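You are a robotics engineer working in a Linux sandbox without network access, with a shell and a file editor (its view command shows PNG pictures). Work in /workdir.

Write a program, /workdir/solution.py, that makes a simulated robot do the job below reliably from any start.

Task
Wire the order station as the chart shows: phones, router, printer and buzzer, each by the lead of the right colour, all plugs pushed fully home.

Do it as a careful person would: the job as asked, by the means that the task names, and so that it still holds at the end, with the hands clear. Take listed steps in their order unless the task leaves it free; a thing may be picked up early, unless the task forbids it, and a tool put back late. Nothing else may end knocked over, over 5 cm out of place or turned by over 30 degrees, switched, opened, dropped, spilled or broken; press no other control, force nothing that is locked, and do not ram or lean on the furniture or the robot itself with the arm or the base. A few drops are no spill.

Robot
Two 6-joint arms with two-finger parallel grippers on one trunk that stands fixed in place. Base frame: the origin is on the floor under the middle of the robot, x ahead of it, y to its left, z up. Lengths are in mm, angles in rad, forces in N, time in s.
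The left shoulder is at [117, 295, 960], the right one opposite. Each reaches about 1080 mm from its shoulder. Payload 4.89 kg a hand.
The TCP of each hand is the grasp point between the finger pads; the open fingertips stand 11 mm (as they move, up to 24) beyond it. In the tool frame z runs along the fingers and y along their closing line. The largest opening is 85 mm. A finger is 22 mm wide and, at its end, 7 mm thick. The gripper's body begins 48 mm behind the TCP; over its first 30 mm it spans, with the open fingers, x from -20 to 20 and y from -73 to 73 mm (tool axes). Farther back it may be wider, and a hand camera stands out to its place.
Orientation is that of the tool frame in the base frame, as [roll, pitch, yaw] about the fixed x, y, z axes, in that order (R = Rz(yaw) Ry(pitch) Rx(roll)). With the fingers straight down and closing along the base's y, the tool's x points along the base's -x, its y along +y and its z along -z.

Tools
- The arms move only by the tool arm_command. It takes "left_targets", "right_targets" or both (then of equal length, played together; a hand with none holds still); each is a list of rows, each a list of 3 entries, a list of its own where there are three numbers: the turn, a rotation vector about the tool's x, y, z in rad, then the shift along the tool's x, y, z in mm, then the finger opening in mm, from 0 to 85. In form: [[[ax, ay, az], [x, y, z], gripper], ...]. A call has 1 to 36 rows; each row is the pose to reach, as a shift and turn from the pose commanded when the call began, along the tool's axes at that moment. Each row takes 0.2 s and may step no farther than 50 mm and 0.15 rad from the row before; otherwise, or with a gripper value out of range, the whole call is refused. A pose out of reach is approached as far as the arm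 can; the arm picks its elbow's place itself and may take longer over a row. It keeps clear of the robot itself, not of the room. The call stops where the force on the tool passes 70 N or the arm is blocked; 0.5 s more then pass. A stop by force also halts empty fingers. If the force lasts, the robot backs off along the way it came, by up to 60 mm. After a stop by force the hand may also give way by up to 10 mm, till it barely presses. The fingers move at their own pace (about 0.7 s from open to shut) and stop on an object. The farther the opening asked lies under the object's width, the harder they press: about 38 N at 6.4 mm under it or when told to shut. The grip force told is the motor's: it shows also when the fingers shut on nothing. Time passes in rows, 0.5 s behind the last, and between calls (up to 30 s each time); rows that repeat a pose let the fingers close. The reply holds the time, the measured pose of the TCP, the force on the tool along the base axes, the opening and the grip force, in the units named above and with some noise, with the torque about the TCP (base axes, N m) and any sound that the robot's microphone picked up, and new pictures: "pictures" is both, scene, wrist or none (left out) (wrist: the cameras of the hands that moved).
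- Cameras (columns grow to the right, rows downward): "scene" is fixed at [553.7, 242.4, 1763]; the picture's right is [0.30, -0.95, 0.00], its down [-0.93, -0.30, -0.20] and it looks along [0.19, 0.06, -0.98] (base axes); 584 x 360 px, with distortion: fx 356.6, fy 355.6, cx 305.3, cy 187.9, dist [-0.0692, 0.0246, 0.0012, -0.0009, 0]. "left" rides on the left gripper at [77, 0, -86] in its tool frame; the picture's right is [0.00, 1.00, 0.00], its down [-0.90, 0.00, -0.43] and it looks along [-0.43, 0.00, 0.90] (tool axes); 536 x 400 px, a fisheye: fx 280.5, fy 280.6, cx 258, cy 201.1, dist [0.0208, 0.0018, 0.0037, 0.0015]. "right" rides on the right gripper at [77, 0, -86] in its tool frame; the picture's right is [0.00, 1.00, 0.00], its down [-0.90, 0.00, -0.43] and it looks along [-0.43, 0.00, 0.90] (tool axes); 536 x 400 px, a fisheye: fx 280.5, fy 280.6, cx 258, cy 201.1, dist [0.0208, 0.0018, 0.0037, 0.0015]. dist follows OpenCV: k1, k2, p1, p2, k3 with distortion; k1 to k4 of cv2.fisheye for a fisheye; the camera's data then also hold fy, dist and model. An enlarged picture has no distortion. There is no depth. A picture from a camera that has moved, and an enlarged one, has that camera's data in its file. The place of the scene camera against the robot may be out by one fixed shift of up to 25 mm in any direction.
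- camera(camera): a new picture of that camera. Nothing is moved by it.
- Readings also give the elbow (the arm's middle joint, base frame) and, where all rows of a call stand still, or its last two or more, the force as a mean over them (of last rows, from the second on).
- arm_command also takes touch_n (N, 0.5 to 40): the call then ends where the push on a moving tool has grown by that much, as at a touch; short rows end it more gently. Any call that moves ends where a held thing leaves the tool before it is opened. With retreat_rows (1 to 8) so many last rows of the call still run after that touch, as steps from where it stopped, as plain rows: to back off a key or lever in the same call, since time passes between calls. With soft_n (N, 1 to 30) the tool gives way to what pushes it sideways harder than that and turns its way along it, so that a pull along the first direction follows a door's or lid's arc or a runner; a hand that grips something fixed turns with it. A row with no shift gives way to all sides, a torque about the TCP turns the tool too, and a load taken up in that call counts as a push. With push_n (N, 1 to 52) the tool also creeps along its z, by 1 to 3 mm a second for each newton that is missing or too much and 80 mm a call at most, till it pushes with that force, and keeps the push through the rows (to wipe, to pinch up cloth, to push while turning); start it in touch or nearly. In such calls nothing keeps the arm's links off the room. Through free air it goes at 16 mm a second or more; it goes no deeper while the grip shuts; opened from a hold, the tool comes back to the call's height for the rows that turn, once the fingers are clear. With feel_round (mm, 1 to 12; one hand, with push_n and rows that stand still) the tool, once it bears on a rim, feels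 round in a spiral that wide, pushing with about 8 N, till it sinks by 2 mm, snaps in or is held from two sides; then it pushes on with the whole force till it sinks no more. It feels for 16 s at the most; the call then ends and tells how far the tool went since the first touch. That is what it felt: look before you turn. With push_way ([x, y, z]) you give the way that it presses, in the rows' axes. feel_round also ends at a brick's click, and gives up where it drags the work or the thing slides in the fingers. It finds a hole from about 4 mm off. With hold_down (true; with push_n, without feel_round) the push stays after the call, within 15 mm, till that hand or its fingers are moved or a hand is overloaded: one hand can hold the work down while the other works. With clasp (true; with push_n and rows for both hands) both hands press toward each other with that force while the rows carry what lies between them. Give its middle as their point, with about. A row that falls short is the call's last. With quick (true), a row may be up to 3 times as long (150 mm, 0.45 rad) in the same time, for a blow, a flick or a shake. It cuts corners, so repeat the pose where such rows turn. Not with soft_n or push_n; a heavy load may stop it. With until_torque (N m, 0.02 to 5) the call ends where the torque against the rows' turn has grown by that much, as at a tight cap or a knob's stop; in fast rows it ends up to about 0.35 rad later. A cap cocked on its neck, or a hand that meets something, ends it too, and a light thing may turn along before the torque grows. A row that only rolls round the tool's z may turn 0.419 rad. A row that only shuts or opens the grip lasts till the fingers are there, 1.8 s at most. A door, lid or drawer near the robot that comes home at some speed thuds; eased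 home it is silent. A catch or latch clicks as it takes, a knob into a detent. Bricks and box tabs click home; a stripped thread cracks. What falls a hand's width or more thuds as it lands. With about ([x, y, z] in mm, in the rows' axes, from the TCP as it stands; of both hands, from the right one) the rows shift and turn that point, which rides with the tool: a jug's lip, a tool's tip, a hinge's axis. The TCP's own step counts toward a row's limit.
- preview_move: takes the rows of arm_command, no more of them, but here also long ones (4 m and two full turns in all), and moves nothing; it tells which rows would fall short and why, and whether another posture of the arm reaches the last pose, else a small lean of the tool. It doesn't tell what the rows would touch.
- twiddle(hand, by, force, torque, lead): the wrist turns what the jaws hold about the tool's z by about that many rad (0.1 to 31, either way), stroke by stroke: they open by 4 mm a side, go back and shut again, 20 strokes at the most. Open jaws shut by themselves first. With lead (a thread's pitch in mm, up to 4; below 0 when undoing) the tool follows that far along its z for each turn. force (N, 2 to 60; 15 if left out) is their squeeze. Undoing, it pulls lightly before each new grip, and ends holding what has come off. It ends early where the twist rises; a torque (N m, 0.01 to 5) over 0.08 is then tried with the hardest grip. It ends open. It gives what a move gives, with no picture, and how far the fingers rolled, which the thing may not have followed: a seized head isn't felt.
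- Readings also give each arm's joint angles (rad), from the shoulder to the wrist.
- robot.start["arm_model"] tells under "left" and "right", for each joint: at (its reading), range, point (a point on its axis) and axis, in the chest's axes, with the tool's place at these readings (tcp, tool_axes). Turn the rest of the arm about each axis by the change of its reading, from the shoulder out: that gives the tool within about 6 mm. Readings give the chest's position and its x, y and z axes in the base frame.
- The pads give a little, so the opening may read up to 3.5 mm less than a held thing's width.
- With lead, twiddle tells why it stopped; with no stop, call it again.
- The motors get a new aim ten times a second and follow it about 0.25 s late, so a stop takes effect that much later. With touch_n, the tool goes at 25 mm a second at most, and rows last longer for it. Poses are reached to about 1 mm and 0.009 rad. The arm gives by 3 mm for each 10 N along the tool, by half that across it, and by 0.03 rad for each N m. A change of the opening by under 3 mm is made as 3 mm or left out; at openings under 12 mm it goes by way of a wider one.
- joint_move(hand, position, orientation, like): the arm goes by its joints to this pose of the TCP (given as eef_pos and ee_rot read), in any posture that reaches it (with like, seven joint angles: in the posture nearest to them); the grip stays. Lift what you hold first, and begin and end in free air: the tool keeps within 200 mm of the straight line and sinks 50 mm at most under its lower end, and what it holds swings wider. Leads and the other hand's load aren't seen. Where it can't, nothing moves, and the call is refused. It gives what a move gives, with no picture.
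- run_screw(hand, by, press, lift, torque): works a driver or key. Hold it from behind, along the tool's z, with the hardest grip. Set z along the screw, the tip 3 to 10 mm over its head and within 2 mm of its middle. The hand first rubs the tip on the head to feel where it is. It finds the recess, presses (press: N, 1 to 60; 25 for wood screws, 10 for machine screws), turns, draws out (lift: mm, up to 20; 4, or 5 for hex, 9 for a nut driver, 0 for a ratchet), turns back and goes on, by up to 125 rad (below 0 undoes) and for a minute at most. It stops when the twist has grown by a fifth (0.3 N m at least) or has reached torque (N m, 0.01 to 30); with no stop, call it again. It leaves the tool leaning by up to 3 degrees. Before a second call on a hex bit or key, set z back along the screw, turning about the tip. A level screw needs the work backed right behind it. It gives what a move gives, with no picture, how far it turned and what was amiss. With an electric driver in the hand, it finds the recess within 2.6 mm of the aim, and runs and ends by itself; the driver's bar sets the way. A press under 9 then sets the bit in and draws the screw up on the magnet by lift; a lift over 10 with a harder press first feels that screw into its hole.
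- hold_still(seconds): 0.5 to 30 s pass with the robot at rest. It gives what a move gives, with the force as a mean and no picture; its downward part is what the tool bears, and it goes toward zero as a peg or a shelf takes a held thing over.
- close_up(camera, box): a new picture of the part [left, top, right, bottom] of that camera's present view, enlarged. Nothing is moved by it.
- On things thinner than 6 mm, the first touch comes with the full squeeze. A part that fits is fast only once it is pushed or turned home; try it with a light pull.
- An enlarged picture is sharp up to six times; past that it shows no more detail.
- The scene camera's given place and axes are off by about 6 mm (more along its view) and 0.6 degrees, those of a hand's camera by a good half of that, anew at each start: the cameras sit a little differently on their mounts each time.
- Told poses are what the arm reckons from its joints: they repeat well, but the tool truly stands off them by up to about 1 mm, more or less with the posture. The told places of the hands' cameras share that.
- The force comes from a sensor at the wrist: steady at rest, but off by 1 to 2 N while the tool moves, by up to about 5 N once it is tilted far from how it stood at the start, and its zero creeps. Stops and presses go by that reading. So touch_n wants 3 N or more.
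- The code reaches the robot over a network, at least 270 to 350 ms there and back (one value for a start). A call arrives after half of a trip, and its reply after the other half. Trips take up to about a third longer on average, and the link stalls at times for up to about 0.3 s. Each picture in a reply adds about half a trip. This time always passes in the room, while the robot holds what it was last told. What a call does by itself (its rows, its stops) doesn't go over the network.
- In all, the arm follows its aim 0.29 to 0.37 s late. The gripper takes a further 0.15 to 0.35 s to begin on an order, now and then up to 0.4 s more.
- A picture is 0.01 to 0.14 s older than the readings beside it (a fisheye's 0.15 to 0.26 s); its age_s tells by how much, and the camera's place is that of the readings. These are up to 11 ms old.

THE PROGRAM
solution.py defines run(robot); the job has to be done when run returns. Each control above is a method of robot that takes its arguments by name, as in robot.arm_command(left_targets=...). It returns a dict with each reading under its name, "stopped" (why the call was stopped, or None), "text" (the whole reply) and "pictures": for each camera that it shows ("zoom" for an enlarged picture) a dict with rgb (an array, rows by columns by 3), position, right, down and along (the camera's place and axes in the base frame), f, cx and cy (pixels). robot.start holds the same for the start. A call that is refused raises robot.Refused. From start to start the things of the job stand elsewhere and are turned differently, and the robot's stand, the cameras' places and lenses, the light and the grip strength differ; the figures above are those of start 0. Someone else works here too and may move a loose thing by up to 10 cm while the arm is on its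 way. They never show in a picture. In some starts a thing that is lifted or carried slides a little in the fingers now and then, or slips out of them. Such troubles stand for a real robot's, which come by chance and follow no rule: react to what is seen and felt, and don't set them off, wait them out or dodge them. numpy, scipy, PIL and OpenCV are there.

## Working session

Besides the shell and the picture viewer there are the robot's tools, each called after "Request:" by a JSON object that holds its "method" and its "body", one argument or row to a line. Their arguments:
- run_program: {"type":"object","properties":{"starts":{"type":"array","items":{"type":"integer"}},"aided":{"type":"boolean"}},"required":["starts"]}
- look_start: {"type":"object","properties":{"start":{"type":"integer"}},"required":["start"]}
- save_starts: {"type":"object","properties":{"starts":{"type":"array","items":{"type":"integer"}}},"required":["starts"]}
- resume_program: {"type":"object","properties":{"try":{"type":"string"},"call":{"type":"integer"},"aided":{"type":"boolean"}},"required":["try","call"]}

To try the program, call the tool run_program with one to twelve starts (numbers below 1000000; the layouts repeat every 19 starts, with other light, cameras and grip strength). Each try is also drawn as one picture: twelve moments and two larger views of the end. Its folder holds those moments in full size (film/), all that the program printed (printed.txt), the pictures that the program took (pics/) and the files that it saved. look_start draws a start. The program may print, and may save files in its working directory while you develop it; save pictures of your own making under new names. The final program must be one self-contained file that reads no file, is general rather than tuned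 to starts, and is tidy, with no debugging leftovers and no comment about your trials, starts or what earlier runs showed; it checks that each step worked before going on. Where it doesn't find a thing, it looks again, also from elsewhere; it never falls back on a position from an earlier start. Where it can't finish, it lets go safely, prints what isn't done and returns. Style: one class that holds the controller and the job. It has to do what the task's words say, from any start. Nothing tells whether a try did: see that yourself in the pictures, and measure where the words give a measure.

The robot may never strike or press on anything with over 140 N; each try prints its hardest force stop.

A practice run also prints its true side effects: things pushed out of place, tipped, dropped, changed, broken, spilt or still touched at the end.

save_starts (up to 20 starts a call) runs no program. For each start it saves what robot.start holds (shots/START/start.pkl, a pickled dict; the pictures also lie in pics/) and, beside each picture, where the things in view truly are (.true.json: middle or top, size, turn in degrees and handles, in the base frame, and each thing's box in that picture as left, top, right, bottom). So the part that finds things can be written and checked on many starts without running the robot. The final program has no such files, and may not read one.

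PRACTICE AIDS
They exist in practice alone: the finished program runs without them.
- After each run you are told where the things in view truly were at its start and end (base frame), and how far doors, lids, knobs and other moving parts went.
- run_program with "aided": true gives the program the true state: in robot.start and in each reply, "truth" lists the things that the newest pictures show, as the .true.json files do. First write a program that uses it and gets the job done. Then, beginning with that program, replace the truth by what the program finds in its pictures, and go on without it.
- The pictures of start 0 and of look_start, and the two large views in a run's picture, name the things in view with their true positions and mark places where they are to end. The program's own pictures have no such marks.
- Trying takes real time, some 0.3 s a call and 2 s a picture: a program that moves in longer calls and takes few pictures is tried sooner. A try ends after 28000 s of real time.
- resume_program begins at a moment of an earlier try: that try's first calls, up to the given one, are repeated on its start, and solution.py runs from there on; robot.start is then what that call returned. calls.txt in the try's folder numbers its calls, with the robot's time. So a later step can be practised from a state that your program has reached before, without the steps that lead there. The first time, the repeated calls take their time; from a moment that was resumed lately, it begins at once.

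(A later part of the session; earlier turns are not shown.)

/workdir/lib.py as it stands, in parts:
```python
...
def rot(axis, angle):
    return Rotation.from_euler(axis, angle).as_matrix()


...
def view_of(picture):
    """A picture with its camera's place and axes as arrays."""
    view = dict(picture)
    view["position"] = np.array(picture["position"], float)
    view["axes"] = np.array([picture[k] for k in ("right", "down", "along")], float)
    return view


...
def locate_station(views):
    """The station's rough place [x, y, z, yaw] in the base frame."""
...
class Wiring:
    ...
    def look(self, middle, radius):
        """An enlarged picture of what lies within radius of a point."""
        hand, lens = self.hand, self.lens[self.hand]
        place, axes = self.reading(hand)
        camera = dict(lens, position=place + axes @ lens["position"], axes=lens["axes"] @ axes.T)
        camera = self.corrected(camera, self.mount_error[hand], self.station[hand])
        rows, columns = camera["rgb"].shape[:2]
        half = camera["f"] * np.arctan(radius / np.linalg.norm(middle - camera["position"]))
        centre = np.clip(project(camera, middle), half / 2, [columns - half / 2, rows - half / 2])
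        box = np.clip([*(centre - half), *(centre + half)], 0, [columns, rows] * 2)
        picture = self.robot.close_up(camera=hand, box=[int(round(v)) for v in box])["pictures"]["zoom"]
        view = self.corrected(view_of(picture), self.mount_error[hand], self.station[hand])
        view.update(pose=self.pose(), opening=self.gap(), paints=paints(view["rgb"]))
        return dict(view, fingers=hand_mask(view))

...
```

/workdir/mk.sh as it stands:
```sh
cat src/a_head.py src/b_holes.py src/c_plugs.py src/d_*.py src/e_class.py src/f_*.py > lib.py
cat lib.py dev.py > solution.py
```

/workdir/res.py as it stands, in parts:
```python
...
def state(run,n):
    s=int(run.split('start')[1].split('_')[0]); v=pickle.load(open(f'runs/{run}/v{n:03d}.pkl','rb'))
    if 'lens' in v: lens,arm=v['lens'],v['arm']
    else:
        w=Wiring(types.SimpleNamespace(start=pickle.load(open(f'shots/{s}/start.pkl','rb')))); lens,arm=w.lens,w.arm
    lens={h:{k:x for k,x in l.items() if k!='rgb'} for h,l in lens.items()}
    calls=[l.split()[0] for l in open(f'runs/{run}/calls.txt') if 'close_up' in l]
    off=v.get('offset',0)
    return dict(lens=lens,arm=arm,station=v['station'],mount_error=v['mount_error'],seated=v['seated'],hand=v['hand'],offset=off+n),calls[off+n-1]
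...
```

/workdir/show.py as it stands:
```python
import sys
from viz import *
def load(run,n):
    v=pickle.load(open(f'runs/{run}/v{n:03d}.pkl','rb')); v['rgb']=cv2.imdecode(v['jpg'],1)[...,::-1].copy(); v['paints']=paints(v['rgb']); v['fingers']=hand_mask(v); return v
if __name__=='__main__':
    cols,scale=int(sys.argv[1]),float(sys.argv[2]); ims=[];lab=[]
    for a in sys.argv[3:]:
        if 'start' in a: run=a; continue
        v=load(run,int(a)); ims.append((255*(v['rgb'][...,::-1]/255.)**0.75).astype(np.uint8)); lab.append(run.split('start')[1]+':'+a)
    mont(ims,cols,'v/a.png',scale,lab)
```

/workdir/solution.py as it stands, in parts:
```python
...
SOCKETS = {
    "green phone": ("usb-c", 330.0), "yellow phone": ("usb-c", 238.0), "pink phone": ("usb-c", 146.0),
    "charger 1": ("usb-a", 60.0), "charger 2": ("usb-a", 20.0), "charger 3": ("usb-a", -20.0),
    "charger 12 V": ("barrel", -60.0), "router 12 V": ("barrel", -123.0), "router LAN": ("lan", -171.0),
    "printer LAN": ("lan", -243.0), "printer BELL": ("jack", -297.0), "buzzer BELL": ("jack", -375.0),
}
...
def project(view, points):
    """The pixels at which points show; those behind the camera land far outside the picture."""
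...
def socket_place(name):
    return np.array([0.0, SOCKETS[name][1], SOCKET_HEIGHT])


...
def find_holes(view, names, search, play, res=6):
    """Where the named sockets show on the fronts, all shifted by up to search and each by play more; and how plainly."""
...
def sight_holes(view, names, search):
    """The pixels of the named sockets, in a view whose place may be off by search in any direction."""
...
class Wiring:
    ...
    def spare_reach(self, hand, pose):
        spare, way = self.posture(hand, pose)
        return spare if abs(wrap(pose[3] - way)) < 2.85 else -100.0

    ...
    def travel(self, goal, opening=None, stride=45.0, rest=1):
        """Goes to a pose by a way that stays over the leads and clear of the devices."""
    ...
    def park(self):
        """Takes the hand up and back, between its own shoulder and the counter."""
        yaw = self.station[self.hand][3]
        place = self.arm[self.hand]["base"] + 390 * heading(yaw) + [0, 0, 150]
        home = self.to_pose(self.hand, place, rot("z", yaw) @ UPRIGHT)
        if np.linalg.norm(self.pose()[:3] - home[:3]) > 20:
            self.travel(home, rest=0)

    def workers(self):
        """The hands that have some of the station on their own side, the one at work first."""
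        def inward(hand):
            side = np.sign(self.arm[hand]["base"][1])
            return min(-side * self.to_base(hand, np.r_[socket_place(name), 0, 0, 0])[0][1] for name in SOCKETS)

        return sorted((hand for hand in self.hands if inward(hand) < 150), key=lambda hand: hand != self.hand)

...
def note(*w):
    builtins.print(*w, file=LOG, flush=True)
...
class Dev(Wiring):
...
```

View /workdir/runs/037_start183/film.png

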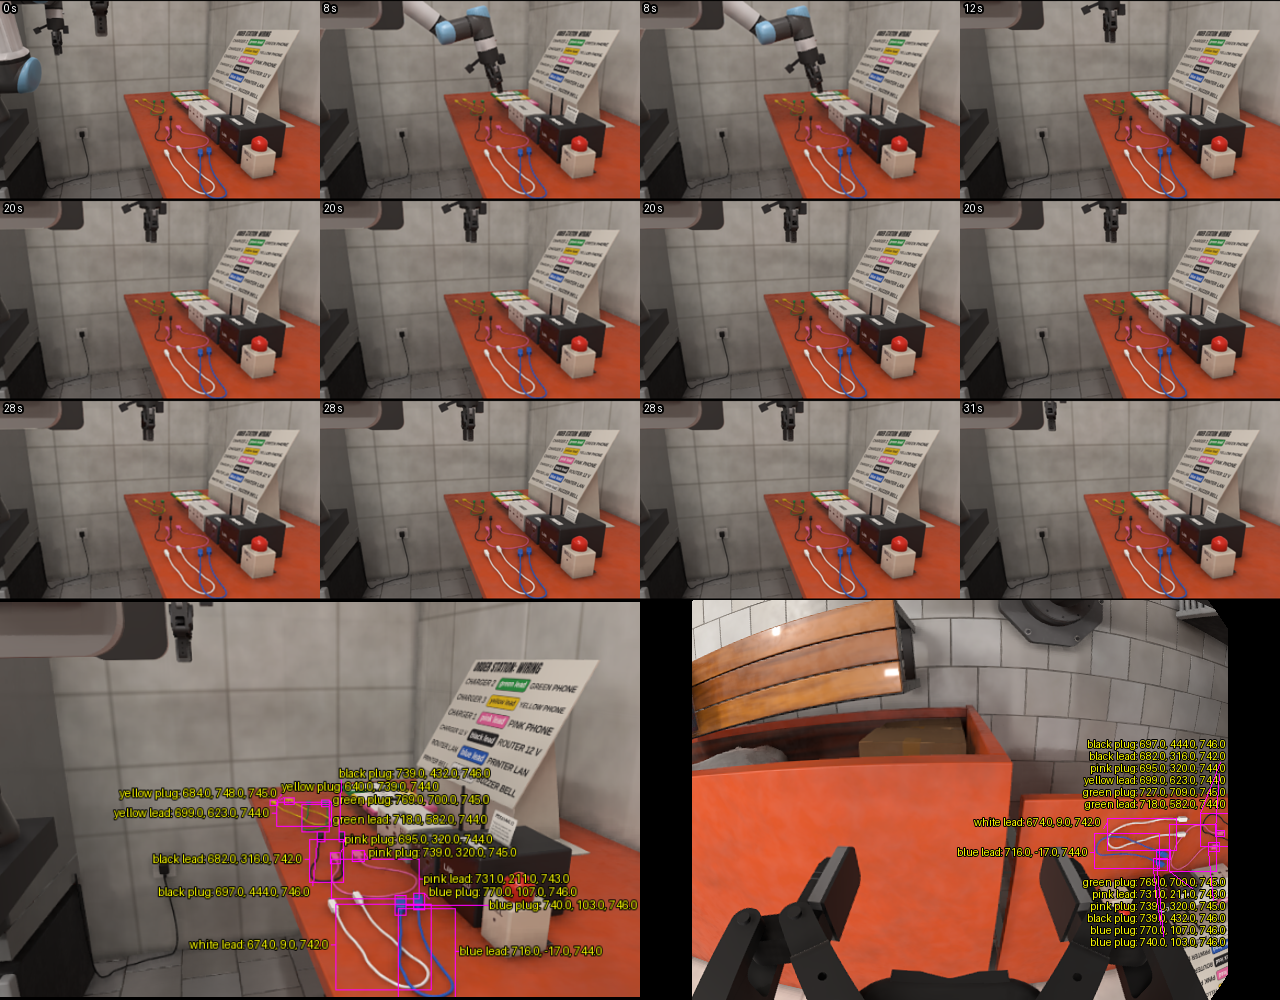

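```bash
cd /workdir && cat > t_s183.py <<'E'
from show import *
ims=[]
for n in (1,2,3):
    v=load('037_start183',n); print(v['station'],v['position'],v['radius'],v['f'])
    names=list(SOCKETS)[3:7]
    for nearer in np.linspace(-1.3,1.3,7)*30:
        sh=dict(v,position=v['position']+nearer*v['axes'][2]); f,s=find_holes(sh,names,30,1+30/12)
        print('  ',round(nearer),round(float(s),2),{k:(p-socket_place(k)).round(1)[1:].tolist() for k,p in f.items()})
    im=v['rgb'][...,::-1].copy()
    for k,p in sight_holes(v,names,30).items(): cv2.circle(im,tuple(int(a) for a in p),14,(0,255,0),1)
    for k in names: cv2.circle(im,tuple(int(a) for a in project(v,socket_place(k))),3,(255,0,0),-1)
    ims.append(im)
cv2.imwrite('v/a.png',np.hstack(ims))
E
python3 t_s183.py; grep -h -o "sight 0 True.*" runs/0[123]*/log.txt | awk '{print $4,$5}' | sort | uniq -c | sort -k3 -n | tail -22; sed -n 131,162p solution.py; python3 - <<'E'
import cv2,numpy as np
ims=[cv2.imread(f'/workdir/runs/037_start183/pics/{n}.png') for n in ('000_scene','000_left','000_right')]
cv2.imwrite('/workdir/v/b.png',np.hstack([cv2.resize(i,(int(i.shape[1]*400/i.shape[0]),400)) for i in ims]))
E
```

```text
{'left': array([845.67, 369.  , 745.67,  -0.01]), 'right': array([845.67, 369.  , 745.67,  -0.01])} [-198.48   -0.15  207.63] 104.0 603.1
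   -39 1.21 {'charger 2': [-22.2, -19.1], 'charger 3': [-29.2, -13.0], 'charger 12 V': [-29.2, -18.6]}
   -26 1.2 {'charger 2': [-22.3, -21.0], 'charger 3': [-27.3, -20.5], 'charger 12 V': [-25.8, -20.4]}
   -13 1.38 {'charger 1': [-16.6, -23.0], 'charger 2': [-22.5, -22.8], 'charger 3': [-24.2, -17.5], 'charger 12 V': [-22.4, -22.2]}
   0 1.52 {'charger 2': [21.4, -24.8], 'charger 3': [17.4, -24.7], 'charger 12 V': [13.7, -24.5]}
   13 1.81 {'charger 1': [-20.6, -26.6], 'charger 2': [-22.8, -26.5], 'charger 3': [-21.0, -26.1], 'charger 12 V': [-25.7, -21.8]}
   26 1.76 {'charger 1': [-22.6, -28.5], 'charger 2': [-23.0, -28.3], 'charger 3': [-18.9, -28.0], 'charger 12 V': [-21.9, -24.1]}
   39 1.64 {'charger 1': [-13.0, -30.3], 'charger 2': [-15.8, -26.8], 'charger 3': [-16.8, -29.9], 'charger 12 V': [-18.1, -26.4]}
{'left': array([843.5 , 347.5 , 746.75,  -0.02]), 'right': array([843.5 , 347.5 , 746.75,  -0.02])} [-198.24    0.55  208.25] 104.0 601.9
   -39 1.2 {'charger 2': [5.6, -18.6], 'charger 3': [-1.1, -18.0], 'charger 12 V': [-0.5, -17.9]}
   -26 1.19 {'charger 2': [4.5, -20.4], 'charger 3': [-0.0, -19.8], 'charger 12 V': [2.0, -19.6]}
   -13 1.41 {'charger 1': [9.0, -22.6], 'charger 2': [3.3, -22.1], 'charger 3': [1.3, -21.5], 'charger 12 V': [4.4, -21.3]}
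   0 1.54 {'charger 2': [2.2, -23.8], 'charger 3': [2.2, -23.2], 'charger 12 V': [-3.8, -18.5]}
   13 1.83 {'charger 1': [3.0, -26.0], 'charger 2': [1.1, -25.6], 'charger 3': [3.4, -25.0], 'charger 12 V': [-0.9, -20.7]}
   26 1.75 {'charger 1': [0.0, -27.7], 'charger 2': [-0.0, -27.3], 'charger 3': [4.5, -26.8], 'charger 12 V': [2.0, -22.8]}
   39 1.62 {'charger 1': [8.7, -29.5], 'charger 2': [6.2, -25.7], 'charger 3': [5.6, -28.6], 'charger 12 V': [4.8, -25.1]}
{'left': array([835.31, 354.08, 752.08,  -0.03]), 'right': array([835.31, 354.08, 752.08,  -0.03])} [-198.96   -0.29  207.72] 104.0 604.1
   -39 1.97 {'charger 1': [7.8, -33.1], 'charger 2': [0.3, -32.4]}
   -26 2.31 {'charger 2': [-9.5, -33.7], 'charger 3': [-10.7, -32.6], 'charger 12 V': [-16.9, -31.8]}
   -13 1.97 {'charger 3': [-9.4, -34.0], 'charger 12 V': [-14.1, -33.3]}
   0 1.82 {'charger 1': [-4.7, -20.9], 'charger 2': [-6.5, -20.2], 'charger 3': [-3.8, -19.3], 'charger 12 V': [-7.7, -14.7]}
   13 1.75 {'charger 1': [-7.4, -22.8], 'charger 2': [-7.4, -22.2], 'charger 3': [-2.6, -21.3], 'charger 12 V': [-4.8, -17.2]}
   26 1.64 {'charger 1': [1.5, -21.4], 'charger 2': [-1.0, -20.8], 'charger 3': [-1.4, -23.4], 'charger 12 V': [-2.0, -19.6]}
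   39 1.51 {'charger 1': [-1.1, -23.7], 'charger 2': [-1.6, -23.2], 'charger 3': [-0.2, -25.4], 'charger 12 V': [0.7, -22.2]}
      1 3 0.02
      4 4 0.02
     13 4 0.03
      1 3 0.04
     14 4 0.04
     13 4 0.05
      1 3 0.06
      8 4 0.06
      4 4 0.07
      2 4 0.08
      2 4 0.09
      1 4 0.1
      1 4 0.12
      1 4 0.2
      1 4 0.25
      1 4 0.29
      1 4 0.96
      1 3 0.97
      1 4 1.02
      1 4 1.07
      1 4 1.42
      1 4 1.47


def locate_station(views):
    """The station's rough place [x, y, z, yaw] in the base frame."""
    labelled = [(view, paints(view["rgb"])) for view in views]

    def seen(paint, points):
        return sum(sample((label == paint).astype(np.float32), project(view, points)) for view, label in labelled)

    spots = [grid(np.linspace(x0 + 3, x1 - 3, 3), np.linspace(y0 + 3, y1 - 3, 5), z).reshape(-1, 3)
             for _, x0, x1, y0, y1, z in PATCHES]
    weights = [2.0 if patch[0] in (GREEN, YELLOW, PINK) else 1.0 for patch in PATCHES]
    cell, rim = 10.0, 52
    xs, ys = np.arange(-300, 1800, cell), np.arange(-1500, 1500, cell)
    maps = [np.sqrt(seen(patch[0], grid(xs, ys, COUNTER + patch[5])[:, :, 0])) for patch in PATCHES]
    best = (-1.0, None)
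    for yaw in np.arange(-1.4, 1.41, 0.035):
        score = 0.0
        for chart, points, weight in zip(maps, spots, weights):
            for i, j, _ in np.rint(points @ rot("z", yaw).T / cell).astype(int):
                score = score + weight * chart[rim + i:len(xs) - rim + i, rim + j:len(ys) - rim + j]
        i, j = np.unravel_index(score.argmax(), score.shape)
        best = max(best, (score[i, j], [xs[rim + i], ys[rim + j], COUNTER, yaw]))
    place = np.array(best[1])
    for step in (6.0, 4.0, 2.0):
        tries = place + grid(*[(-2, -1, 0, 1, 2)] * 4).reshape(-1, 4) * [step, step, step, step / 400]
        turns = rot("z", tries[:, 3])
        score = sum(weight * seen(patch[0], tries[:, None, :3] + points @ turns.transpose(0, 2, 1)).mean(1)
                    for patch, points, weight in zip(PATCHES, spots, weights))
        place = tries[score > score.max() - 0.1].mean(0)
    return place
```

View /workdir/v/a.png

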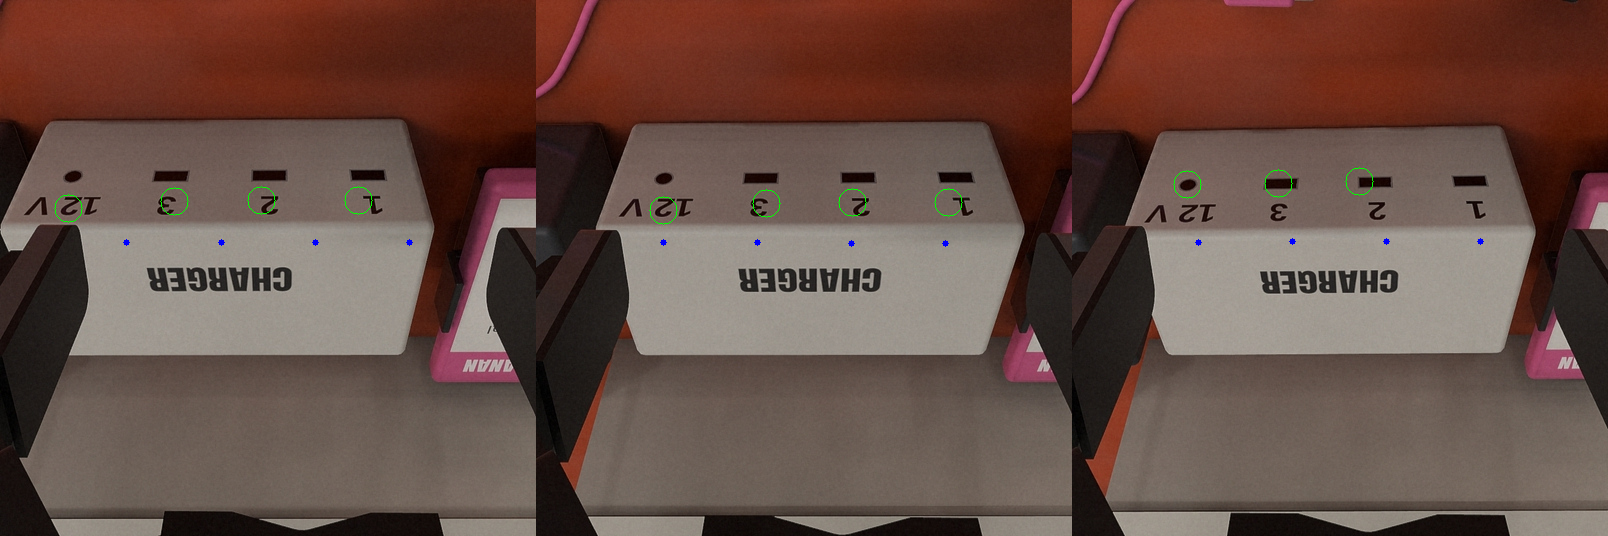

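View /workdir/v/b.png

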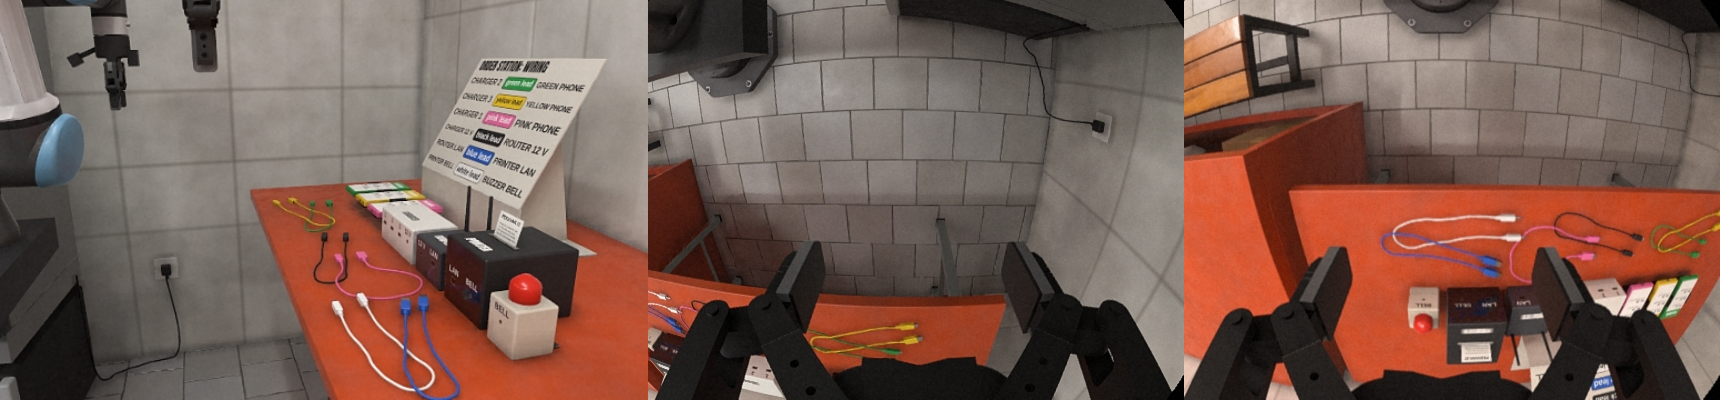

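```bash
cd /workdir && grep -H -E "sight 0 True . (0\.[2-9]|1\.)" runs/0[123]*/log.txt | cut -c1-120; cat runs/037_start183/pics/000_scene.json; echo; cat runs/037_start183/pics/007_left.json; echo; ls shots | wc -l; cat > t_loc.py <<'E'
from show import *
import glob,json,time,os
def pic(run,name):
    d=json.load(open(f'runs/{run}/pics/{name}.json')); d['rgb']=cv2.imread(f'runs/{run}/pics/{name}.png')[...,::-1].copy(); return view_of(d)
TRUE={}
for r in sorted(glob.glob('runs/0[123]*/v012.pkl')):
    if os.path.exists(r.replace('v012.pkl','v060.pkl')):
        v=pickle.load(open(r,'rb')); TRUE[int(r.split('start')[1].split('/')[0].split('_')[0])%19]=v['station'][v['hand']]
def err(p,t): return np.r_[(p[:3]-t[:3])@rot('z',t[3]),1000*(p[3]-t[3])].round()
if __name__=='__main__':
    t=TRUE[183%19]; r='037_start183'; print(len(TRUE),t)
    for names in (['000_scene','000_left','000_right'],['000_scene'],['000_left','000_right'],['007_left'],['013_left'],['007_left','000_left','000_right'],['004_zoom','007_left','000_left','000_right']):
        t0=time.time(); print(names,err(locate_station([pic(r,n) for n in names]),t),round(time.time()-t0,1))
    done=set(); out=[]
    for run in sorted(glob.glob('runs/0[123]*'))[::-1]:
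        run=run[5:]; s=int(run.split('start')[1].split('_')[0])
        if s in done or not os.path.exists(f'runs/{run}/pics/000_scene.json') or 'close_up' not in ''.join(open(f'runs/{run}/calls.txt').readlines()[:4]) or not open(f'runs/{run}/calls.txt').readline().startswith('1 '): continue
        done.add(s)
        try: e=err(locate_station([pic(run,'000_'+n) for n in ('scene','left','right')]),TRUE[s%19])
        except Exception as x: print(run,x); continue
        out.append((np.abs(e[:3]).max(),s,s%19,e))
    for o in sorted(out,key=lambda o:-o[0])[:25]: print(*o)
    print(len(out),np.percentile([o[0] for o in out],[50,75,90]))
E
timeout 560 python3 t_loc.py
```

```text
runs/015_start24/log.txt:[1]  sight 0 True 4 1.07
runs/015_start24/log.txt:[2]  sight 0 True 4 0.96
runs/015_start24/log.txt:[3]  sight 0 True 4 1.02
runs/015_start27/log.txt:[1]  sight 0 True 4 0.29
runs/015_start32/log.txt:[1]  sight 0 True 4 0.25
runs/028_start82/log.txt:[1]  sight 0 True 4 0.2
runs/037_start183/log.txt:[1]  sight 0 True 4 1.47
runs/037_start183/log.txt:[2]  sight 0 True 4 1.42
runs/037_start183/log.txt:[3]  sight 0 True 3 0.97
{"position": [476.2, -538.1, 1107.3], "right": [0.9653, -0.2611, 0.0], "down": [-0.0712, -0.2633, -0.9621], "along": [0.2512, 0.9287, -0.2728], "f": 467.9, "cx": 305.3, "cy": 187.9, "fy": 466.6, "dist": [-0.0692, 0.0246, 0.0012, -0.0009, 0], "model": "radial", "age_s": 0.078}
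{"position": [567.6, 373.7, 1155.2], "right": [0.0142, 0.9999, -0.0028], "down": [0.9025, -0.0116, 0.4306], "along": [0.4305, -0.0086, -0.9026], "f": 280.5, "cx": 258.0, "cy": 201.1, "fy": 280.6, "dist": [0.0208, 0.0018, 0.0037, 0.0015], "model": "fisheye", "age_s": 0.235}
38
19 [814.97 343.6  740.4   -0.  ]
['000_scene', '000_left', '000_right'] [ 31.  25.   5. -13.] 0.4
['000_scene'] [ 27.  22.   7. -20.] 0.2
['000_left', '000_right'] [-103.   -1.  -16.   73.] 0.3
['007_left'] [ 2.  9. -7. -9.] 0.2
['013_left'] [  1.   9.  -6. -13.] 0.2
['007_left', '000_left', '000_right'] [  3.  11.  -6. -12.] 0.3
['004_zoom', '007_left', '000_left', '000_right'] [  5.  10.  -6. -20.] 0.4
64.0 164 12 [-64. -13. -10. 195.]
31.0 183 12 [ 31.  25.   5. -13.]
30.0 100 5 [ 30.  16. -22. -16.]
25.0 117 3 [ 25.   3. -20. -37.]
23.0 147 14 [ 23.   3.  -0. -42.]
23.0 62 5 [-17.  23.  19. -14.]
22.0 98 3 [ 22.   7. -18.  -8.]
22.0 78 2 [-22.   1.  -6.   2.]
21.0 24 5 [ 21.   9.  -7. -12.]
20.0 94 18 [ 18.  -6. -20. -12.]
20.0 64 7 [ 20.   1. -13.  -5.]
19.0 132 18 [ 17.  -0. -19.  -5.]
19.0 83 7 [ 18.  -0. -19.  -2.]
18.0 129 15 [ 18.   1.  -5. -39.]
18.0 81 5 [ 18.   5. -15.  -2.]
17.0 118 4 [  5.  17.  -2. -10.]
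17.0 75 18 [ 17.  -5. -15.  -8.]
17.0 67 10 [ 17. -10.  -8.  -2.]
15.0 119 5 [-15.   2.   9. -25.]
15.0 87 11 [ 15.  -2. -11. -23.]
15.0 79 3 [ 15.  -1.   2. -58.]
14.0 95 0 [-11.   3.  14.  -7.]
13.0 127 13 [-13.  -2.   3. -19.]
13.0 120 6 [-13.  -9.   7.  -1.]
13.0 116 2 [ 13.   3.  -9. -14.]
89 [ 9.  13.  20.2]
```

```bash
cd /workdir && sh mk.sh && cat >> solution.py <<'E'

def run(robot):
    w = Dev(robot)
    place = locate_station([view_of(picture) for picture in robot.start["pictures"].values()])
    w.station = {hand: place.copy() for hand in w.hands}
    charger = np.r_[socket_place("charger 2"), 0, 0, 0.25]
    hand = max(w.workers(), key=lambda hand: w.spare_reach(hand, charger))
    w.hand = w.hands[1 - w.hands.index(hand)]; w.park(); w.hand = hand
    for pose in ([-200, 0, 300, 0, 0, 0], [-130, 0, 290, 0, 0, 0.35], [-130, 130, 290, 0, 0, 0.35], [-130, -120, 250, 0, 0, 0.5]):
        pose = np.array(pose, float)
        note(hand, pose, w.spare_reach(hand, pose), w.travel(pose, rest=2), w.pose().round(2))
        robot.camera(camera=hand)
    w.park()
E
```

```text
(no output)
```

Request:
{"method": "run_program", "body": {
  "starts": [183,164,100,117,147,62,98,78,24,94,185,64]
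}}

```text
start 183: the program ran to its end; ended at 19 s after 10 calls; force stops 0; side effects: none; picture: runs/038_start183/film.png
truly, at the start (base frame, mm): green lead middle [718.0, 582.0, 744.0]; green plug middle [769.0, 700.0, 745.0], turned -7.0 degrees; green plug middle [727.0, 709.0, 745.0], turned -12.0 degrees; yellow lead middle [699.0, 623.0, 744.0]; yellow plug middle [684.0, 748.0, 745.0], turned 18.0 degrees; yellow plug middle [640.0, 739.0, 744.0], turned 11.0 degrees; pink lead middle [731.0, 211.0, 743.0]; pink plug middle [739.0, 320.0, 745.0], turned -3.0 degrees; pink plug middle [695.0, 320.0, 744.0], turned -3.0 degrees; black lead middle [682.0, 316.0, 742.0]; black plug middle [739.0, 432.0, 746.0], turned -16.0 degrees; black plug middle [697.0, 444.0, 746.0], turned -16.0 degrees; blue lead middle [716.0, -17.0, 744.0]; blue plug middle [770.0, 107.0, 746.0], turned -23.0 degrees; blue plug middle [740.0, 103.0, 746.0], turned -21.0 degrees; white lead middle [674.0, 9.0, 742.0]
truly, at the end (base frame, mm): green lead middle [718.0, 582.0, 744.0]; green plug middle [769.0, 700.0, 745.0], turned -7.0 degrees; green plug middle [727.0, 709.0, 745.0], turned -12.0 degrees; yellow lead middle [699.0, 623.0, 744.0]; yellow plug middle [684.0, 748.0, 745.0], turned 18.0 degrees; yellow plug middle [640.0, 739.0, 744.0], turned 11.0 degrees; pink lead middle [731.0, 211.0, 743.0]; pink plug middle [739.0, 320.0, 745.0], turned -3.0 degrees; pink plug middle [695.0, 320.0, 744.0], turned -3.0 degrees; black lead middle [682.0, 316.0, 742.0]; black plug middle [739.0, 432.0, 746.0], turned -16.0 degrees; black plug middle [697.0, 444.0, 746.0], turned -16.0 degrees; blue lead middle [716.0, -17.0, 744.0]; blue plug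 middle [770.0, 107.0, 746.0], turned -23.0 degrees; blue plug middle [740.0, 103.0, 746.0], turned -21.0 degrees; white lead middle [674.0, 9.0, 742.0]

start 164: the program ran to its end; ended at 17 s after 10 calls; force stops 0; side effects: none; picture: runs/038_start164/film.png
truly, at the start (base frame, mm): green lead middle [718.0, 582.0, 744.0]; green plug middle [769.0, 700.0, 745.0], turned -7.0 degrees; green plug middle [727.0, 709.0, 745.0], turned -12.0 degrees; yellow lead middle [699.0, 623.0, 744.0]; yellow plug middle [684.0, 748.0, 745.0], turned 18.0 degrees; yellow plug middle [640.0, 739.0, 744.0], turned 11.0 degrees; pink lead middle [731.0, 211.0, 743.0]; pink plug middle [739.0, 320.0, 745.0], turned -3.0 degrees; pink plug middle [695.0, 320.0, 744.0], turned -3.0 degrees; black lead middle [682.0, 316.0, 742.0]; black plug middle [739.0, 432.0, 746.0], turned -16.0 degrees; black plug middle [697.0, 444.0, 746.0], turned -16.0 degrees; blue lead middle [716.0, -17.0, 744.0]; blue plug middle [770.0, 107.0, 746.0], turned -23.0 degrees; blue plug middle [740.0, 103.0, 746.0], turned -21.0 degrees; white lead middle [674.0, 9.0, 742.0]
truly, at the end (base frame, mm): green lead middle [718.0, 582.0, 744.0]; green plug middle [769.0, 700.0, 745.0], turned -7.0 degrees; green plug middle [727.0, 709.0, 745.0], turned -12.0 degrees; yellow lead middle [699.0, 623.0, 744.0]; yellow plug middle [684.0, 748.0, 745.0], turned 18.0 degrees; yellow plug middle [640.0, 739.0, 744.0], turned 11.0 degrees; pink lead middle [731.0, 211.0, 743.0]; pink plug middle [739.0, 320.0, 745.0], turned -3.0 degrees; pink plug middle [695.0, 320.0, 744.0], turned -3.0 degrees; black lead middle [682.0, 316.0, 742.0]; black plug middle [739.0, 432.0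, 746.0], turned -16.0 degrees; black plug middle [697.0, 444.0, 746.0], turned -16.0 degrees; blue lead middle [716.0, -17.0, 744.0]; blue plug middle [770.0, 107.0, 746.0], turned -23.0 degrees; blue plug middle [740.0, 103.0, 746.0], turned -21.0 degrees; white lead middle [674.0, 9.0, 742.0]

start 100: the program ran to its end; ended at 18 s after 10 calls; force stops 0; side effects: none; picture: runs/038_start100/film.png
truly, at the start (base frame, mm): green lead middle [860.0, 583.0, 742.0]; green plug middle [870.0, 711.0, 745.0], turned 5.0 degrees; green plug middle [827.0, 706.0, 744.0], turned 5.0 degrees; yellow lead middle [670.0, 566.0, 742.0]; yellow plug middle [761.0, 658.0, 745.0], turned -35.0 degrees; yellow plug middle [724.0, 682.0, 744.0], turned -35.0 degrees; pink lead middle [787.0, 152.0, 750.0]; pink plug middle [806.0, 265.0, 745.0], turned 32.0 degrees; pink plug middle [769.0, 240.0, 744.0], turned 32.0 degrees; black lead middle [800.0, 361.0, 742.0]; black plug middle [838.0, 486.0, 746.0], turned 16.0 degrees; black plug middle [796.0, 476.0, 746.0], turned 14.0 degrees; blue lead middle [769.0, -62.0, 742.0]; blue plug middle [808.0, 58.0, 746.0], turned -18.0 degrees; blue plug middle [766.0, 71.0, 746.0], turned -18.0 degrees; white lead middle [661.0, -120.0, 742.0]
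truly, at the end (base frame, mm): green lead middle [860.0, 583.0, 742.0]; green plug middle [870.0, 711.0, 745.0], turned 5.0 degrees; green plug middle [827.0, 706.0, 744.0], turned 5.0 degrees; yellow lead middle [670.0, 566.0, 742.0]; yellow plug middle [761.0, 658.0, 745.0], turned -35.0 degrees; yellow plug middle [724.0, 682.0, 744.0], turned -35.0 degrees; pink lead middle [787.0, 152.0, 750.0]; pink plug middle [806.0, 265.0, 745.0], turned 32.0 degrees; pink plug middle [769.0, 240.0, 744.0], turned 32.0 degrees; black lead middle [800.0, 361.0, 742.0]; black plug middle [838.0, 486.0, 746.0], turned 16.0 degrees; black plug middle [796.0, 476.0, 746.0], turned 14.0 degrees; blue lead middle [769.0, -62.0, 742.0]; blue plug middle [808.0, 58.0, 746.0], turned -18.0 degrees; blue plug middle [766.0, 71.0, 746.0], turned -18.0 degrees; white lead middle [661.0, -120.0, 742.0]

start 117: the program ran to its end; ended at 17 s after 10 calls; force stops 0; side effects: none; picture: runs/038_start117/film.png
truly, at the start (base frame, mm): green lead middle [708.0, 676.0, 745.0]; green plug middle [775.0, 783.0, 745.0], turned -21.0 degrees; green plug middle [734.0, 798.0, 744.0], turned -21.0 degrees; yellow lead middle [686.0, 579.0, 742.0]; yellow plug middle [688.0, 709.0, 745.0], turned 9.0 degrees; yellow plug middle [645.0, 700.0, 744.0], turned 9.0 degrees; pink lead middle [727.0, 235.0, 742.0]; pink plug middle [767.0, 358.0, 745.0], turned -8.0 degrees; pink plug middle [723.0, 363.0, 744.0], turned -8.0 degrees; black lead middle [612.0, 293.0, 742.0]; black plug middle [669.0, 408.0, 746.0], turned -16.0 degrees; black plug middle [627.0, 421.0, 746.0], turned -16.0 degrees; blue lead middle [716.0, 53.0, 743.0]; blue plug middle [760.0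, 175.0, 746.0], turned -10.0 degrees; blue plug middle [717.0, 182.0, 746.0], turned -10.0 degrees; white lead middle [744.0, -39.0, 742.0]
truly, at the end (base frame, mm): green lead middle [708.0, 676.0, 745.0]; green plug middle [775.0, 783.0, 745.0], turned -21.0 degrees; green plug middle [734.0, 798.0, 744.0], turned -21.0 degrees; yellow lead middle [686.0, 579.0, 742.0]; yellow plug middle [688.0, 709.0, 745.0], turned 9.0 degrees; yellow plug middle [645.0, 700.0, 744.0], turned 9.0 degrees; pink lead middle [727.0, 235.0, 742.0]; pink plug middle [767.0, 358.0, 745.0], turned -8.0 degrees; pink plug middle [723.0, 363.0, 744.0], turned -8.0 degrees; black lead middle [612.0, 293.0, 742.0]; black plug middle [669.0, 408.0, 746.0], turned -16.0 degrees; black plug middle [627.0, 421.0, 746.0], turned -16.0 degrees; blue lead middle [716.0, 53.0, 743.0]; blue plug middle [760.0, 175.0, 746.0], turned -10.0 degrees; blue plug middle [717.0, 182.0, 746.0], turned -10.0 degrees; white lead middle [744.0, -39.0, 742.0]

start 147: the program ran to its end; ended at 17 s after 10 calls; force stops 0; side effects: none; picture: runs/038_start147/film.png
truly, at the start (base frame, mm): green lead middle [888.0, -226.0, 742.0]; green plug middle [1002.0, -167.0, 745.0], turned -53.0 degrees; green plug middle [975.0, -133.0, 744.0], turned -53.0 degrees; yellow lead middle [683.0, -187.0, 742.0]; yellow plug middle [806.0, -146.0, 745.0], turned -62.0 degrees; yellow plug middle [784.0, -108.0, 744.0], turned -62.0 degrees; pink lead middle [597.0, -488.0, 742.0]; pink plug middle [689.0, -395.0, 745.0], turned -29.0 degrees; pink plug middle [650.0, -375.0, 745.0], turned -29.0 degrees; black lead middle [608.0, -346.0, 742.0]; black plug middle [738.0, -353.0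, 746.0], turned -79.0 degrees; black plug middle [729.0, -310.0, 746.0], turned -79.0 degrees; blue lead middle [386.0, -648.0, 742.0]; blue plug middle [501.0, -585.0, 746.0], turned -52.0 degrees; blue plug middle [474.0, -550.0, 746.0], turned -52.0 degrees; white lead middle [323.0, -601.0, 742.0]
truly, at the end (base frame, mm): green lead middle [888.0, -226.0, 742.0]; green plug middle [1002.0, -167.0, 745.0], turned -53.0 degrees; green plug middle [975.0, -133.0, 744.0], turned -53.0 degrees; yellow lead middle [683.0, -187.0, 742.0]; yellow plug middle [806.0, -146.0, 745.0], turned -62.0 degrees; yellow plug middle [784.0, -108.0, 744.0], turned -62.0 degrees; pink lead middle [597.0, -488.0, 742.0]; pink plug middle [689.0, -395.0, 745.0], turned -29.0 degrees; pink plug middle [650.0, -375.0, 745.0], turned -29.0 degrees; black lead middle [608.0, -346.0, 742.0]; black plug middle [738.0, -353.0, 746.0], turned -79.0 degrees; black plug middle [729.0, -310.0, 746.0], turned -79.0 degrees; blue lead middle [386.0, -648.0, 742.0]; blue plug middle [501.0, -585.0, 746.0], turned -52.0 degrees; blue plug middle [474.0, -550.0, 746.0], turned -52.0 degrees; white lead middle [323.0, -601.0, 742.0]

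start 62: the program ran to its end; ended at 17 s after 10 calls; force stops 0; side effects: none; picture: runs/038_start62/film.png
truly, at the start (base frame, mm): green lead middle [860.0, 583.0, 742.0]; green plug middle [870.0, 711.0, 745.0], turned 5.0 degrees; green plug middle [827.0, 706.0, 744.0], turned 5.0 degrees; yellow lead middle [670.0, 566.0, 742.0]; yellow plug middle [761.0, 658.0, 745.0], turned -35.0 degrees; yellow plug middle [724.0, 682.0, 744.0], turned -35.0 degrees; pink lead middle [787.0, 152.0, 750.0]; pink plug middle [806.0, 265.0, 745.0], turned 32.0 degrees; pink plug middle [769.0, 240.0, 744.0], turned 32.0 degrees; black lead middle [800.0, 361.0, 742.0]; black plug middle [838.0, 486.0, 746.0], turned 16.0 degrees; black plug middle [796.0, 476.0, 746.0], turned 14.0 degrees; blue lead middle [769.0, -62.0, 742.0]; blue plug middle [808.0, 58.0, 746.0], turned -18.0 degrees; blue plug middle [766.0, 71.0, 746.0], turned -18.0 degrees; white lead middle [661.0, -120.0, 742.0]
truly, at the end (base frame, mm): green lead middle [860.0, 583.0, 742.0]; green plug middle [870.0, 711.0, 745.0], turned 5.0 degrees; green plug middle [827.0, 706.0, 744.0], turned 5.0 degrees; yellow lead middle [670.0, 566.0, 742.0]; yellow plug middle [761.0, 658.0, 745.0], turned -35.0 degrees; yellow plug middle [724.0, 682.0, 744.0], turned -35.0 degrees; pink lead middle [787.0, 152.0, 750.0]; pink plug middle [806.0, 265.0, 745.0], turned 32.0 degrees; pink plug middle [769.0, 240.0, 744.0], turned 32.0 degrees; black lead middle [800.0, 361.0, 742.0]; black plug middle [838.0, 486.0, 746.0], turned 16.0 degrees; black plug middle [796.0, 476.0, 746.0], turned 14.0 degrees; blue lead middle [769.0, -62.0, 742.0]; blue plug middle [808.0, 58.0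, 746.0], turned -18.0 degrees; blue plug middle [766.0, 71.0, 746.0], turned -18.0 degrees; white lead middle [661.0, -120.0, 742.0]

start 98: the program ran to its end; ended at 18 s after 10 calls; force stops 0; side effects: none; picture: runs/038_start98/film.png
truly, at the start (base frame, mm): green lead middle [708.0, 676.0, 745.0]; green plug middle [775.0, 783.0, 745.0], turned -21.0 degrees; green plug middle [734.0, 798.0, 744.0], turned -21.0 degrees; yellow lead middle [686.0, 579.0, 742.0]; yellow plug middle [688.0, 709.0, 745.0], turned 9.0 degrees; yellow plug middle [645.0, 700.0, 744.0], turned 9.0 degrees; pink lead middle [727.0, 235.0, 742.0]; pink plug middle [767.0, 358.0, 745.0], turned -8.0 degrees; pink plug middle [723.0, 363.0, 744.0], turned -8.0 degrees; black lead middle [612.0, 293.0, 742.0]; black plug middle [669.0, 408.0, 746.0], turned -16.0 degrees; black plug middle [627.0, 421.0, 746.0], turned -16.0 degrees; blue lead middle [716.0, 53.0, 743.0]; blue plug middle [760.0, 175.0, 746.0], turned -10.0 degrees; blue plug middle [717.0, 182.0, 746.0], turned -10.0 degrees; white lead middle [744.0, -39.0, 742.0]
truly, at the end (base frame, mm): green lead middle [708.0, 676.0, 745.0]; green plug middle [775.0, 783.0, 745.0], turned -21.0 degrees; green plug middle [734.0, 798.0, 744.0], turned -21.0 degrees; yellow lead middle [686.0, 579.0, 742.0]; yellow plug middle [688.0, 709.0, 745.0], turned 9.0 degrees; yellow plug middle [645.0, 700.0, 744.0], turned 9.0 degrees; pink lead middle [727.0, 235.0, 742.0]; pink plug middle [767.0, 358.0, 745.0], turned -8.0 degrees; pink plug middle [723.0, 363.0, 744.0], turned -8.0 degrees; black lead middle [612.0, 293.0, 742.0]; black plug middle [669.0, 408.0, 746.0], turned -16.0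 degrees; black plug middle [627.0, 421.0, 746.0], turned -16.0 degrees; blue lead middle [716.0, 53.0, 743.0]; blue plug middle [760.0, 175.0, 746.0], turned -10.0 degrees; blue plug middle [717.0, 182.0, 746.0], turned -10.0 degrees; white lead middle [744.0, -39.0, 742.0]

start 78: the program ran to its end; ended at 17 s after 10 calls; force stops 0; side effects: none; picture: runs/038_start78/film.png
truly, at the start (base frame, mm): green lead middle [811.0, 581.0, 742.0]; green plug middle [849.0, 704.0, 745.0], turned 27.0 degrees; green plug middle [810.0, 683.0, 744.0], turned 27.0 degrees; yellow lead middle [688.0, 614.0, 742.0]; yellow plug middle [755.0, 725.0, 745.0], turned -21.0 degrees; yellow plug middle [714.0, 739.0, 744.0], turned -21.0 degrees; pink lead middle [721.0, 260.0, 742.0]; pink plug middle [760.0, 380.0, 745.0], turned -14.0 degrees; pink plug middle [717.0, 390.0, 744.0], turned -14.0 degrees; black lead middle [674.0, 156.0, 743.0]; black plug middle [682.0, 251.0, 746.0], turned -18.0 degrees; black plug middle [641.0, 264.0, 746.0], turned -18.0 degrees; blue lead middle [686.0, -58.0, 742.0]; blue plug middle [773.0, 38.0, 746.0], turned -33.0 degrees; blue plug middle [738.0, 63.0, 746.0], turned -31.0 degrees; white lead middle [647.0, -64.0, 743.0]
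truly, at the end (base frame, mm): green lead middle [811.0, 581.0, 742.0]; green plug middle [849.0, 704.0, 745.0], turned 27.0 degrees; green plug middle [810.0, 683.0, 744.0], turned 27.0 degrees; yellow lead middle [688.0, 614.0, 742.0]; yellow plug middle [755.0, 725.0, 745.0], turned -21.0 degrees; yellow plug middle [714.0, 739.0, 744.0], turned -21.0 degrees; pink lead middle [721.0, 260.0, 742.0]; pink plug middle [760.0, 380.0, 745.0], turned -14.0 degrees; pink plug middle [717.0, 390.0, 744.0], turned -14.0 degrees; black lead middle [674.0, 156.0, 743.0]; black plug middle [682.0, 251.0, 746.0], turned -18.0 degrees; black plug middle [641.0, 264.0, 746.0], turned -18.0 degrees; blue lead middle [686.0, -58.0, 742.0]; blue plug middle [773.0, 38.0, 746.0], turned -33.0 degrees; blue plug middle [738.0, 63.0, 746.0], turned -31.0 degrees; white lead middle [647.0, -64.0, 743.0]

start 24: the program ran to its end; ended at 17 s after 10 calls; force stops 0; side effects: none; picture: runs/038_start24/film.png
truly, at the start (base frame, mm): green lead middle [860.0, 583.0, 742.0]; green plug middle [870.0, 711.0, 745.0], turned 5.0 degrees; green plug middle [827.0, 706.0, 744.0], turned 5.0 degrees; yellow lead middle [670.0, 566.0, 742.0]; yellow plug middle [761.0, 658.0, 745.0], turned -35.0 degrees; yellow plug middle [724.0, 682.0, 744.0], turned -35.0 degrees; pink lead middle [787.0, 152.0, 750.0]; pink plug middle [806.0, 265.0, 745.0], turned 32.0 degrees; pink plug middle [769.0, 240.0, 744.0], turned 32.0 degrees; black lead middle [800.0, 361.0, 742.0]; black plug middle [838.0, 486.0, 746.0], turned 16.0 degrees; black plug middle [796.0, 476.0, 746.0], turned 14.0 degrees; blue lead middle [769.0, -62.0, 742.0]; blue plug middle [808.0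, 58.0, 746.0], turned -18.0 degrees; blue plug middle [766.0, 71.0, 746.0], turned -18.0 degrees; white lead middle [661.0, -120.0, 742.0]
truly, at the end (base frame, mm): green lead middle [860.0, 583.0, 742.0]; green plug middle [870.0, 711.0, 745.0], turned 5.0 degrees; green plug middle [827.0, 706.0, 744.0], turned 5.0 degrees; yellow lead middle [670.0, 566.0, 742.0]; yellow plug middle [761.0, 658.0, 745.0], turned -35.0 degrees; yellow plug middle [724.0, 682.0, 744.0], turned -35.0 degrees; pink lead middle [787.0, 152.0, 750.0]; pink plug middle [806.0, 265.0, 745.0], turned 32.0 degrees; pink plug middle [769.0, 240.0, 744.0], turned 32.0 degrees; black lead middle [800.0, 361.0, 742.0]; black plug middle [838.0, 486.0, 746.0], turned 16.0 degrees; black plug middle [796.0, 476.0, 746.0], turned 14.0 degrees; blue lead middle [769.0, -62.0, 742.0]; blue plug middle [808.0, 58.0, 746.0], turned -18.0 degrees; blue plug middle [766.0, 71.0, 746.0], turned -18.0 degrees; white lead middle [661.0, -120.0, 742.0]

start 94: the program ran to its end; ended at 17 s after 10 calls; force stops 0; side effects: none; picture: runs/038_start94/film.png
truly, at the start (base frame, mm): green lead middle [747.0, 360.0, 742.0]; green plug middle [765.0, 488.0, 745.0], turned 2.0 degrees; green plug middle [721.0, 485.0, 744.0], turned 2.0 degrees; yellow lead middle [697.0, 562.0, 742.0]; yellow plug middle [769.0, 670.0, 745.0], turned -24.0 degrees; yellow plug middle [729.0, 686.0, 744.0], turned -24.0 degrees; pink lead middle [756.0, 82.0, 743.0]; pink plug middle [773.0, 210.0, 745.0], turned 3.0 degrees; pink plug middle [726.0, 207.0, 744.0], turned 4.0 degrees; black lead middle [725.0, 198.0, 743.0]; black plug middle [755.0, 320.0, 747.0], turned 6.0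 degrees; black plug middle [710.0, 329.0, 746.0], turned -8.0 degrees; blue lead middle [685.0, -71.0, 743.0]; blue plug middle [753.0, 51.0, 746.0], turned -20.0 degrees; blue plug middle [701.0, 50.0, 746.0], turned -27.0 degrees; white lead middle [611.0, -159.0, 743.0]
truly, at the end (base frame, mm): green lead middle [747.0, 360.0, 742.0]; green plug middle [765.0, 488.0, 745.0], turned 2.0 degrees; green plug middle [721.0, 485.0, 744.0], turned 2.0 degrees; yellow lead middle [697.0, 562.0, 742.0]; yellow plug middle [769.0, 670.0, 745.0], turned -24.0 degrees; yellow plug middle [729.0, 686.0, 744.0], turned -24.0 degrees; pink lead middle [756.0, 82.0, 743.0]; pink plug middle [773.0, 210.0, 745.0], turned 3.0 degrees; pink plug middle [726.0, 207.0, 744.0], turned 4.0 degrees; black lead middle [725.0, 198.0, 743.0]; black plug middle [755.0, 320.0, 747.0], turned 6.0 degrees; black plug middle [710.0, 329.0, 746.0], turned -8.0 degrees; blue lead middle [685.0, -71.0, 743.0]; blue plug middle [753.0, 51.0, 746.0], turned -20.0 degrees; blue plug middle [701.0, 50.0, 746.0], turned -27.0 degrees; white lead middle [611.0, -159.0, 743.0]

start 185: the program ran to its end; ended at 16 s after 10 calls; force stops 0; side effects: none; picture: runs/038_start185/film.png
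truly, at the start (base frame, mm): green lead middle [888.0, -226.0, 742.0]; green plug middle [1002.0, -167.0, 745.0], turned -53.0 degrees; green plug middle [975.0, -133.0, 744.0], turned -53.0 degrees; yellow lead middle [683.0, -187.0, 742.0]; yellow plug middle [806.0, -146.0, 745.0], turned -62.0 degrees; yellow plug middle [784.0, -108.0, 744.0], turned -62.0 degrees; pink lead middle [597.0, -488.0, 742.0]; pink plug middle [689.0, -395.0, 745.0], turned -29.0 degrees; pink plug middle [650.0, -375.0, 745.0], turned -29.0 degrees; black lead middle [608.0, -346.0, 742.0]; black plug middle [738.0, -353.0, 746.0], turned -79.0 degrees; black plug middle [729.0, -310.0, 746.0], turned -79.0 degrees; blue lead middle [386.0, -648.0, 742.0]; blue plug middle [501.0, -585.0, 746.0], turned -52.0 degrees; blue plug middle [474.0, -550.0, 746.0], turned -52.0 degrees; white lead middle [323.0, -601.0, 742.0]
truly, at the end (base frame, mm): green lead middle [888.0, -226.0, 742.0]; green plug middle [1002.0, -167.0, 745.0], turned -53.0 degrees; green plug middle [975.0, -133.0, 744.0], turned -53.0 degrees; yellow lead middle [683.0, -187.0, 742.0]; yellow plug middle [806.0, -146.0, 745.0], turned -62.0 degrees; yellow plug middle [784.0, -108.0, 744.0], turned -62.0 degrees; pink lead middle [597.0, -488.0, 742.0]; pink plug middle [689.0, -395.0, 745.0], turned -29.0 degrees; pink plug middle [650.0, -375.0, 745.0], turned -29.0 degrees; black lead middle [608.0, -346.0, 742.0]; black plug middle [738.0, -353.0, 746.0], turned -79.0 degrees; black plug middle [729.0, -310.0, 746.0], turned -79.0 degrees; blue lead middle [386.0, -648.0, 742.0]; blue plug middle [501.0, -585.0, 746.0], turned -52.0 degrees; blue plug middle [474.0, -550.0, 746.0], turned -52.0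 degrees; white lead middle [323.0, -601.0, 742.0]

start 64: the program ran to its end; ended at 17 s after 10 calls; force stops 0; side effects: none; picture: runs/038_start64/film.png
truly, at the start (base frame, mm): green lead middle [834.0, 603.0, 742.0]; green plug middle [930.0, 692.0, 745.0], turned -31.0 degrees; green plug middle [891.0, 713.0, 744.0], turned -31.0 degrees; yellow lead middle [699.0, 433.0, 742.0]; yellow plug middle [718.0, 561.0, 745.0], turned 1.0 degrees; yellow plug middle [674.0, 559.0, 744.0], turned 1.0 degrees; pink lead middle [778.0, 172.0, 742.0]; pink plug middle [809.0, 297.0, 745.0], turned -4.0 degrees; pink plug middle [765.0, 299.0, 744.0], turned -4.0 degrees; black lead middle [729.0, 237.0, 742.0]; black plug middle [747.0, 367.0, 746.0], turned 18.0 degrees; black plug middle [702.0, 357.0, 746.0], turned 15.0 degrees; blue lead middle [773.0, -111.0, 742.0]; blue plug middle [807.0, 16.0, 746.0], turned -5.0 degrees; blue plug middle [763.0, 20.0, 746.0], turned -5.0 degrees; white lead middle [701.0, -92.0, 742.0]
truly, at the end (base frame, mm): green lead middle [834.0, 603.0, 742.0]; green plug middle [930.0, 692.0, 745.0], turned -31.0 degrees; green plug middle [891.0, 713.0, 744.0], turned -31.0 degrees; yellow lead middle [699.0, 433.0, 742.0]; yellow plug middle [718.0, 561.0, 745.0], turned 1.0 degrees; yellow plug middle [674.0, 559.0, 744.0], turned 1.0 degrees; pink lead middle [778.0, 172.0, 742.0]; pink plug middle [809.0, 297.0, 745.0], turned -4.0 degrees; pink plug middle [765.0, 299.0, 744.0], turned -4.0 degrees; black lead middle [729.0, 237.0, 742.0]; black plug middle [747.0, 367.0, 746.0], turned 18.0 degrees; black plug middle [702.0, 357.0, 746.0], turned 15.0 degrees; blue lead middle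 [773.0, -111.0, 742.0]; blue plug middle [807.0, 16.0, 746.0], turned -5.0 degrees; blue plug middle [763.0, 20.0, 746.0], turned -5.0 degrees; white lead middle [701.0, -92.0, 742.0]
```

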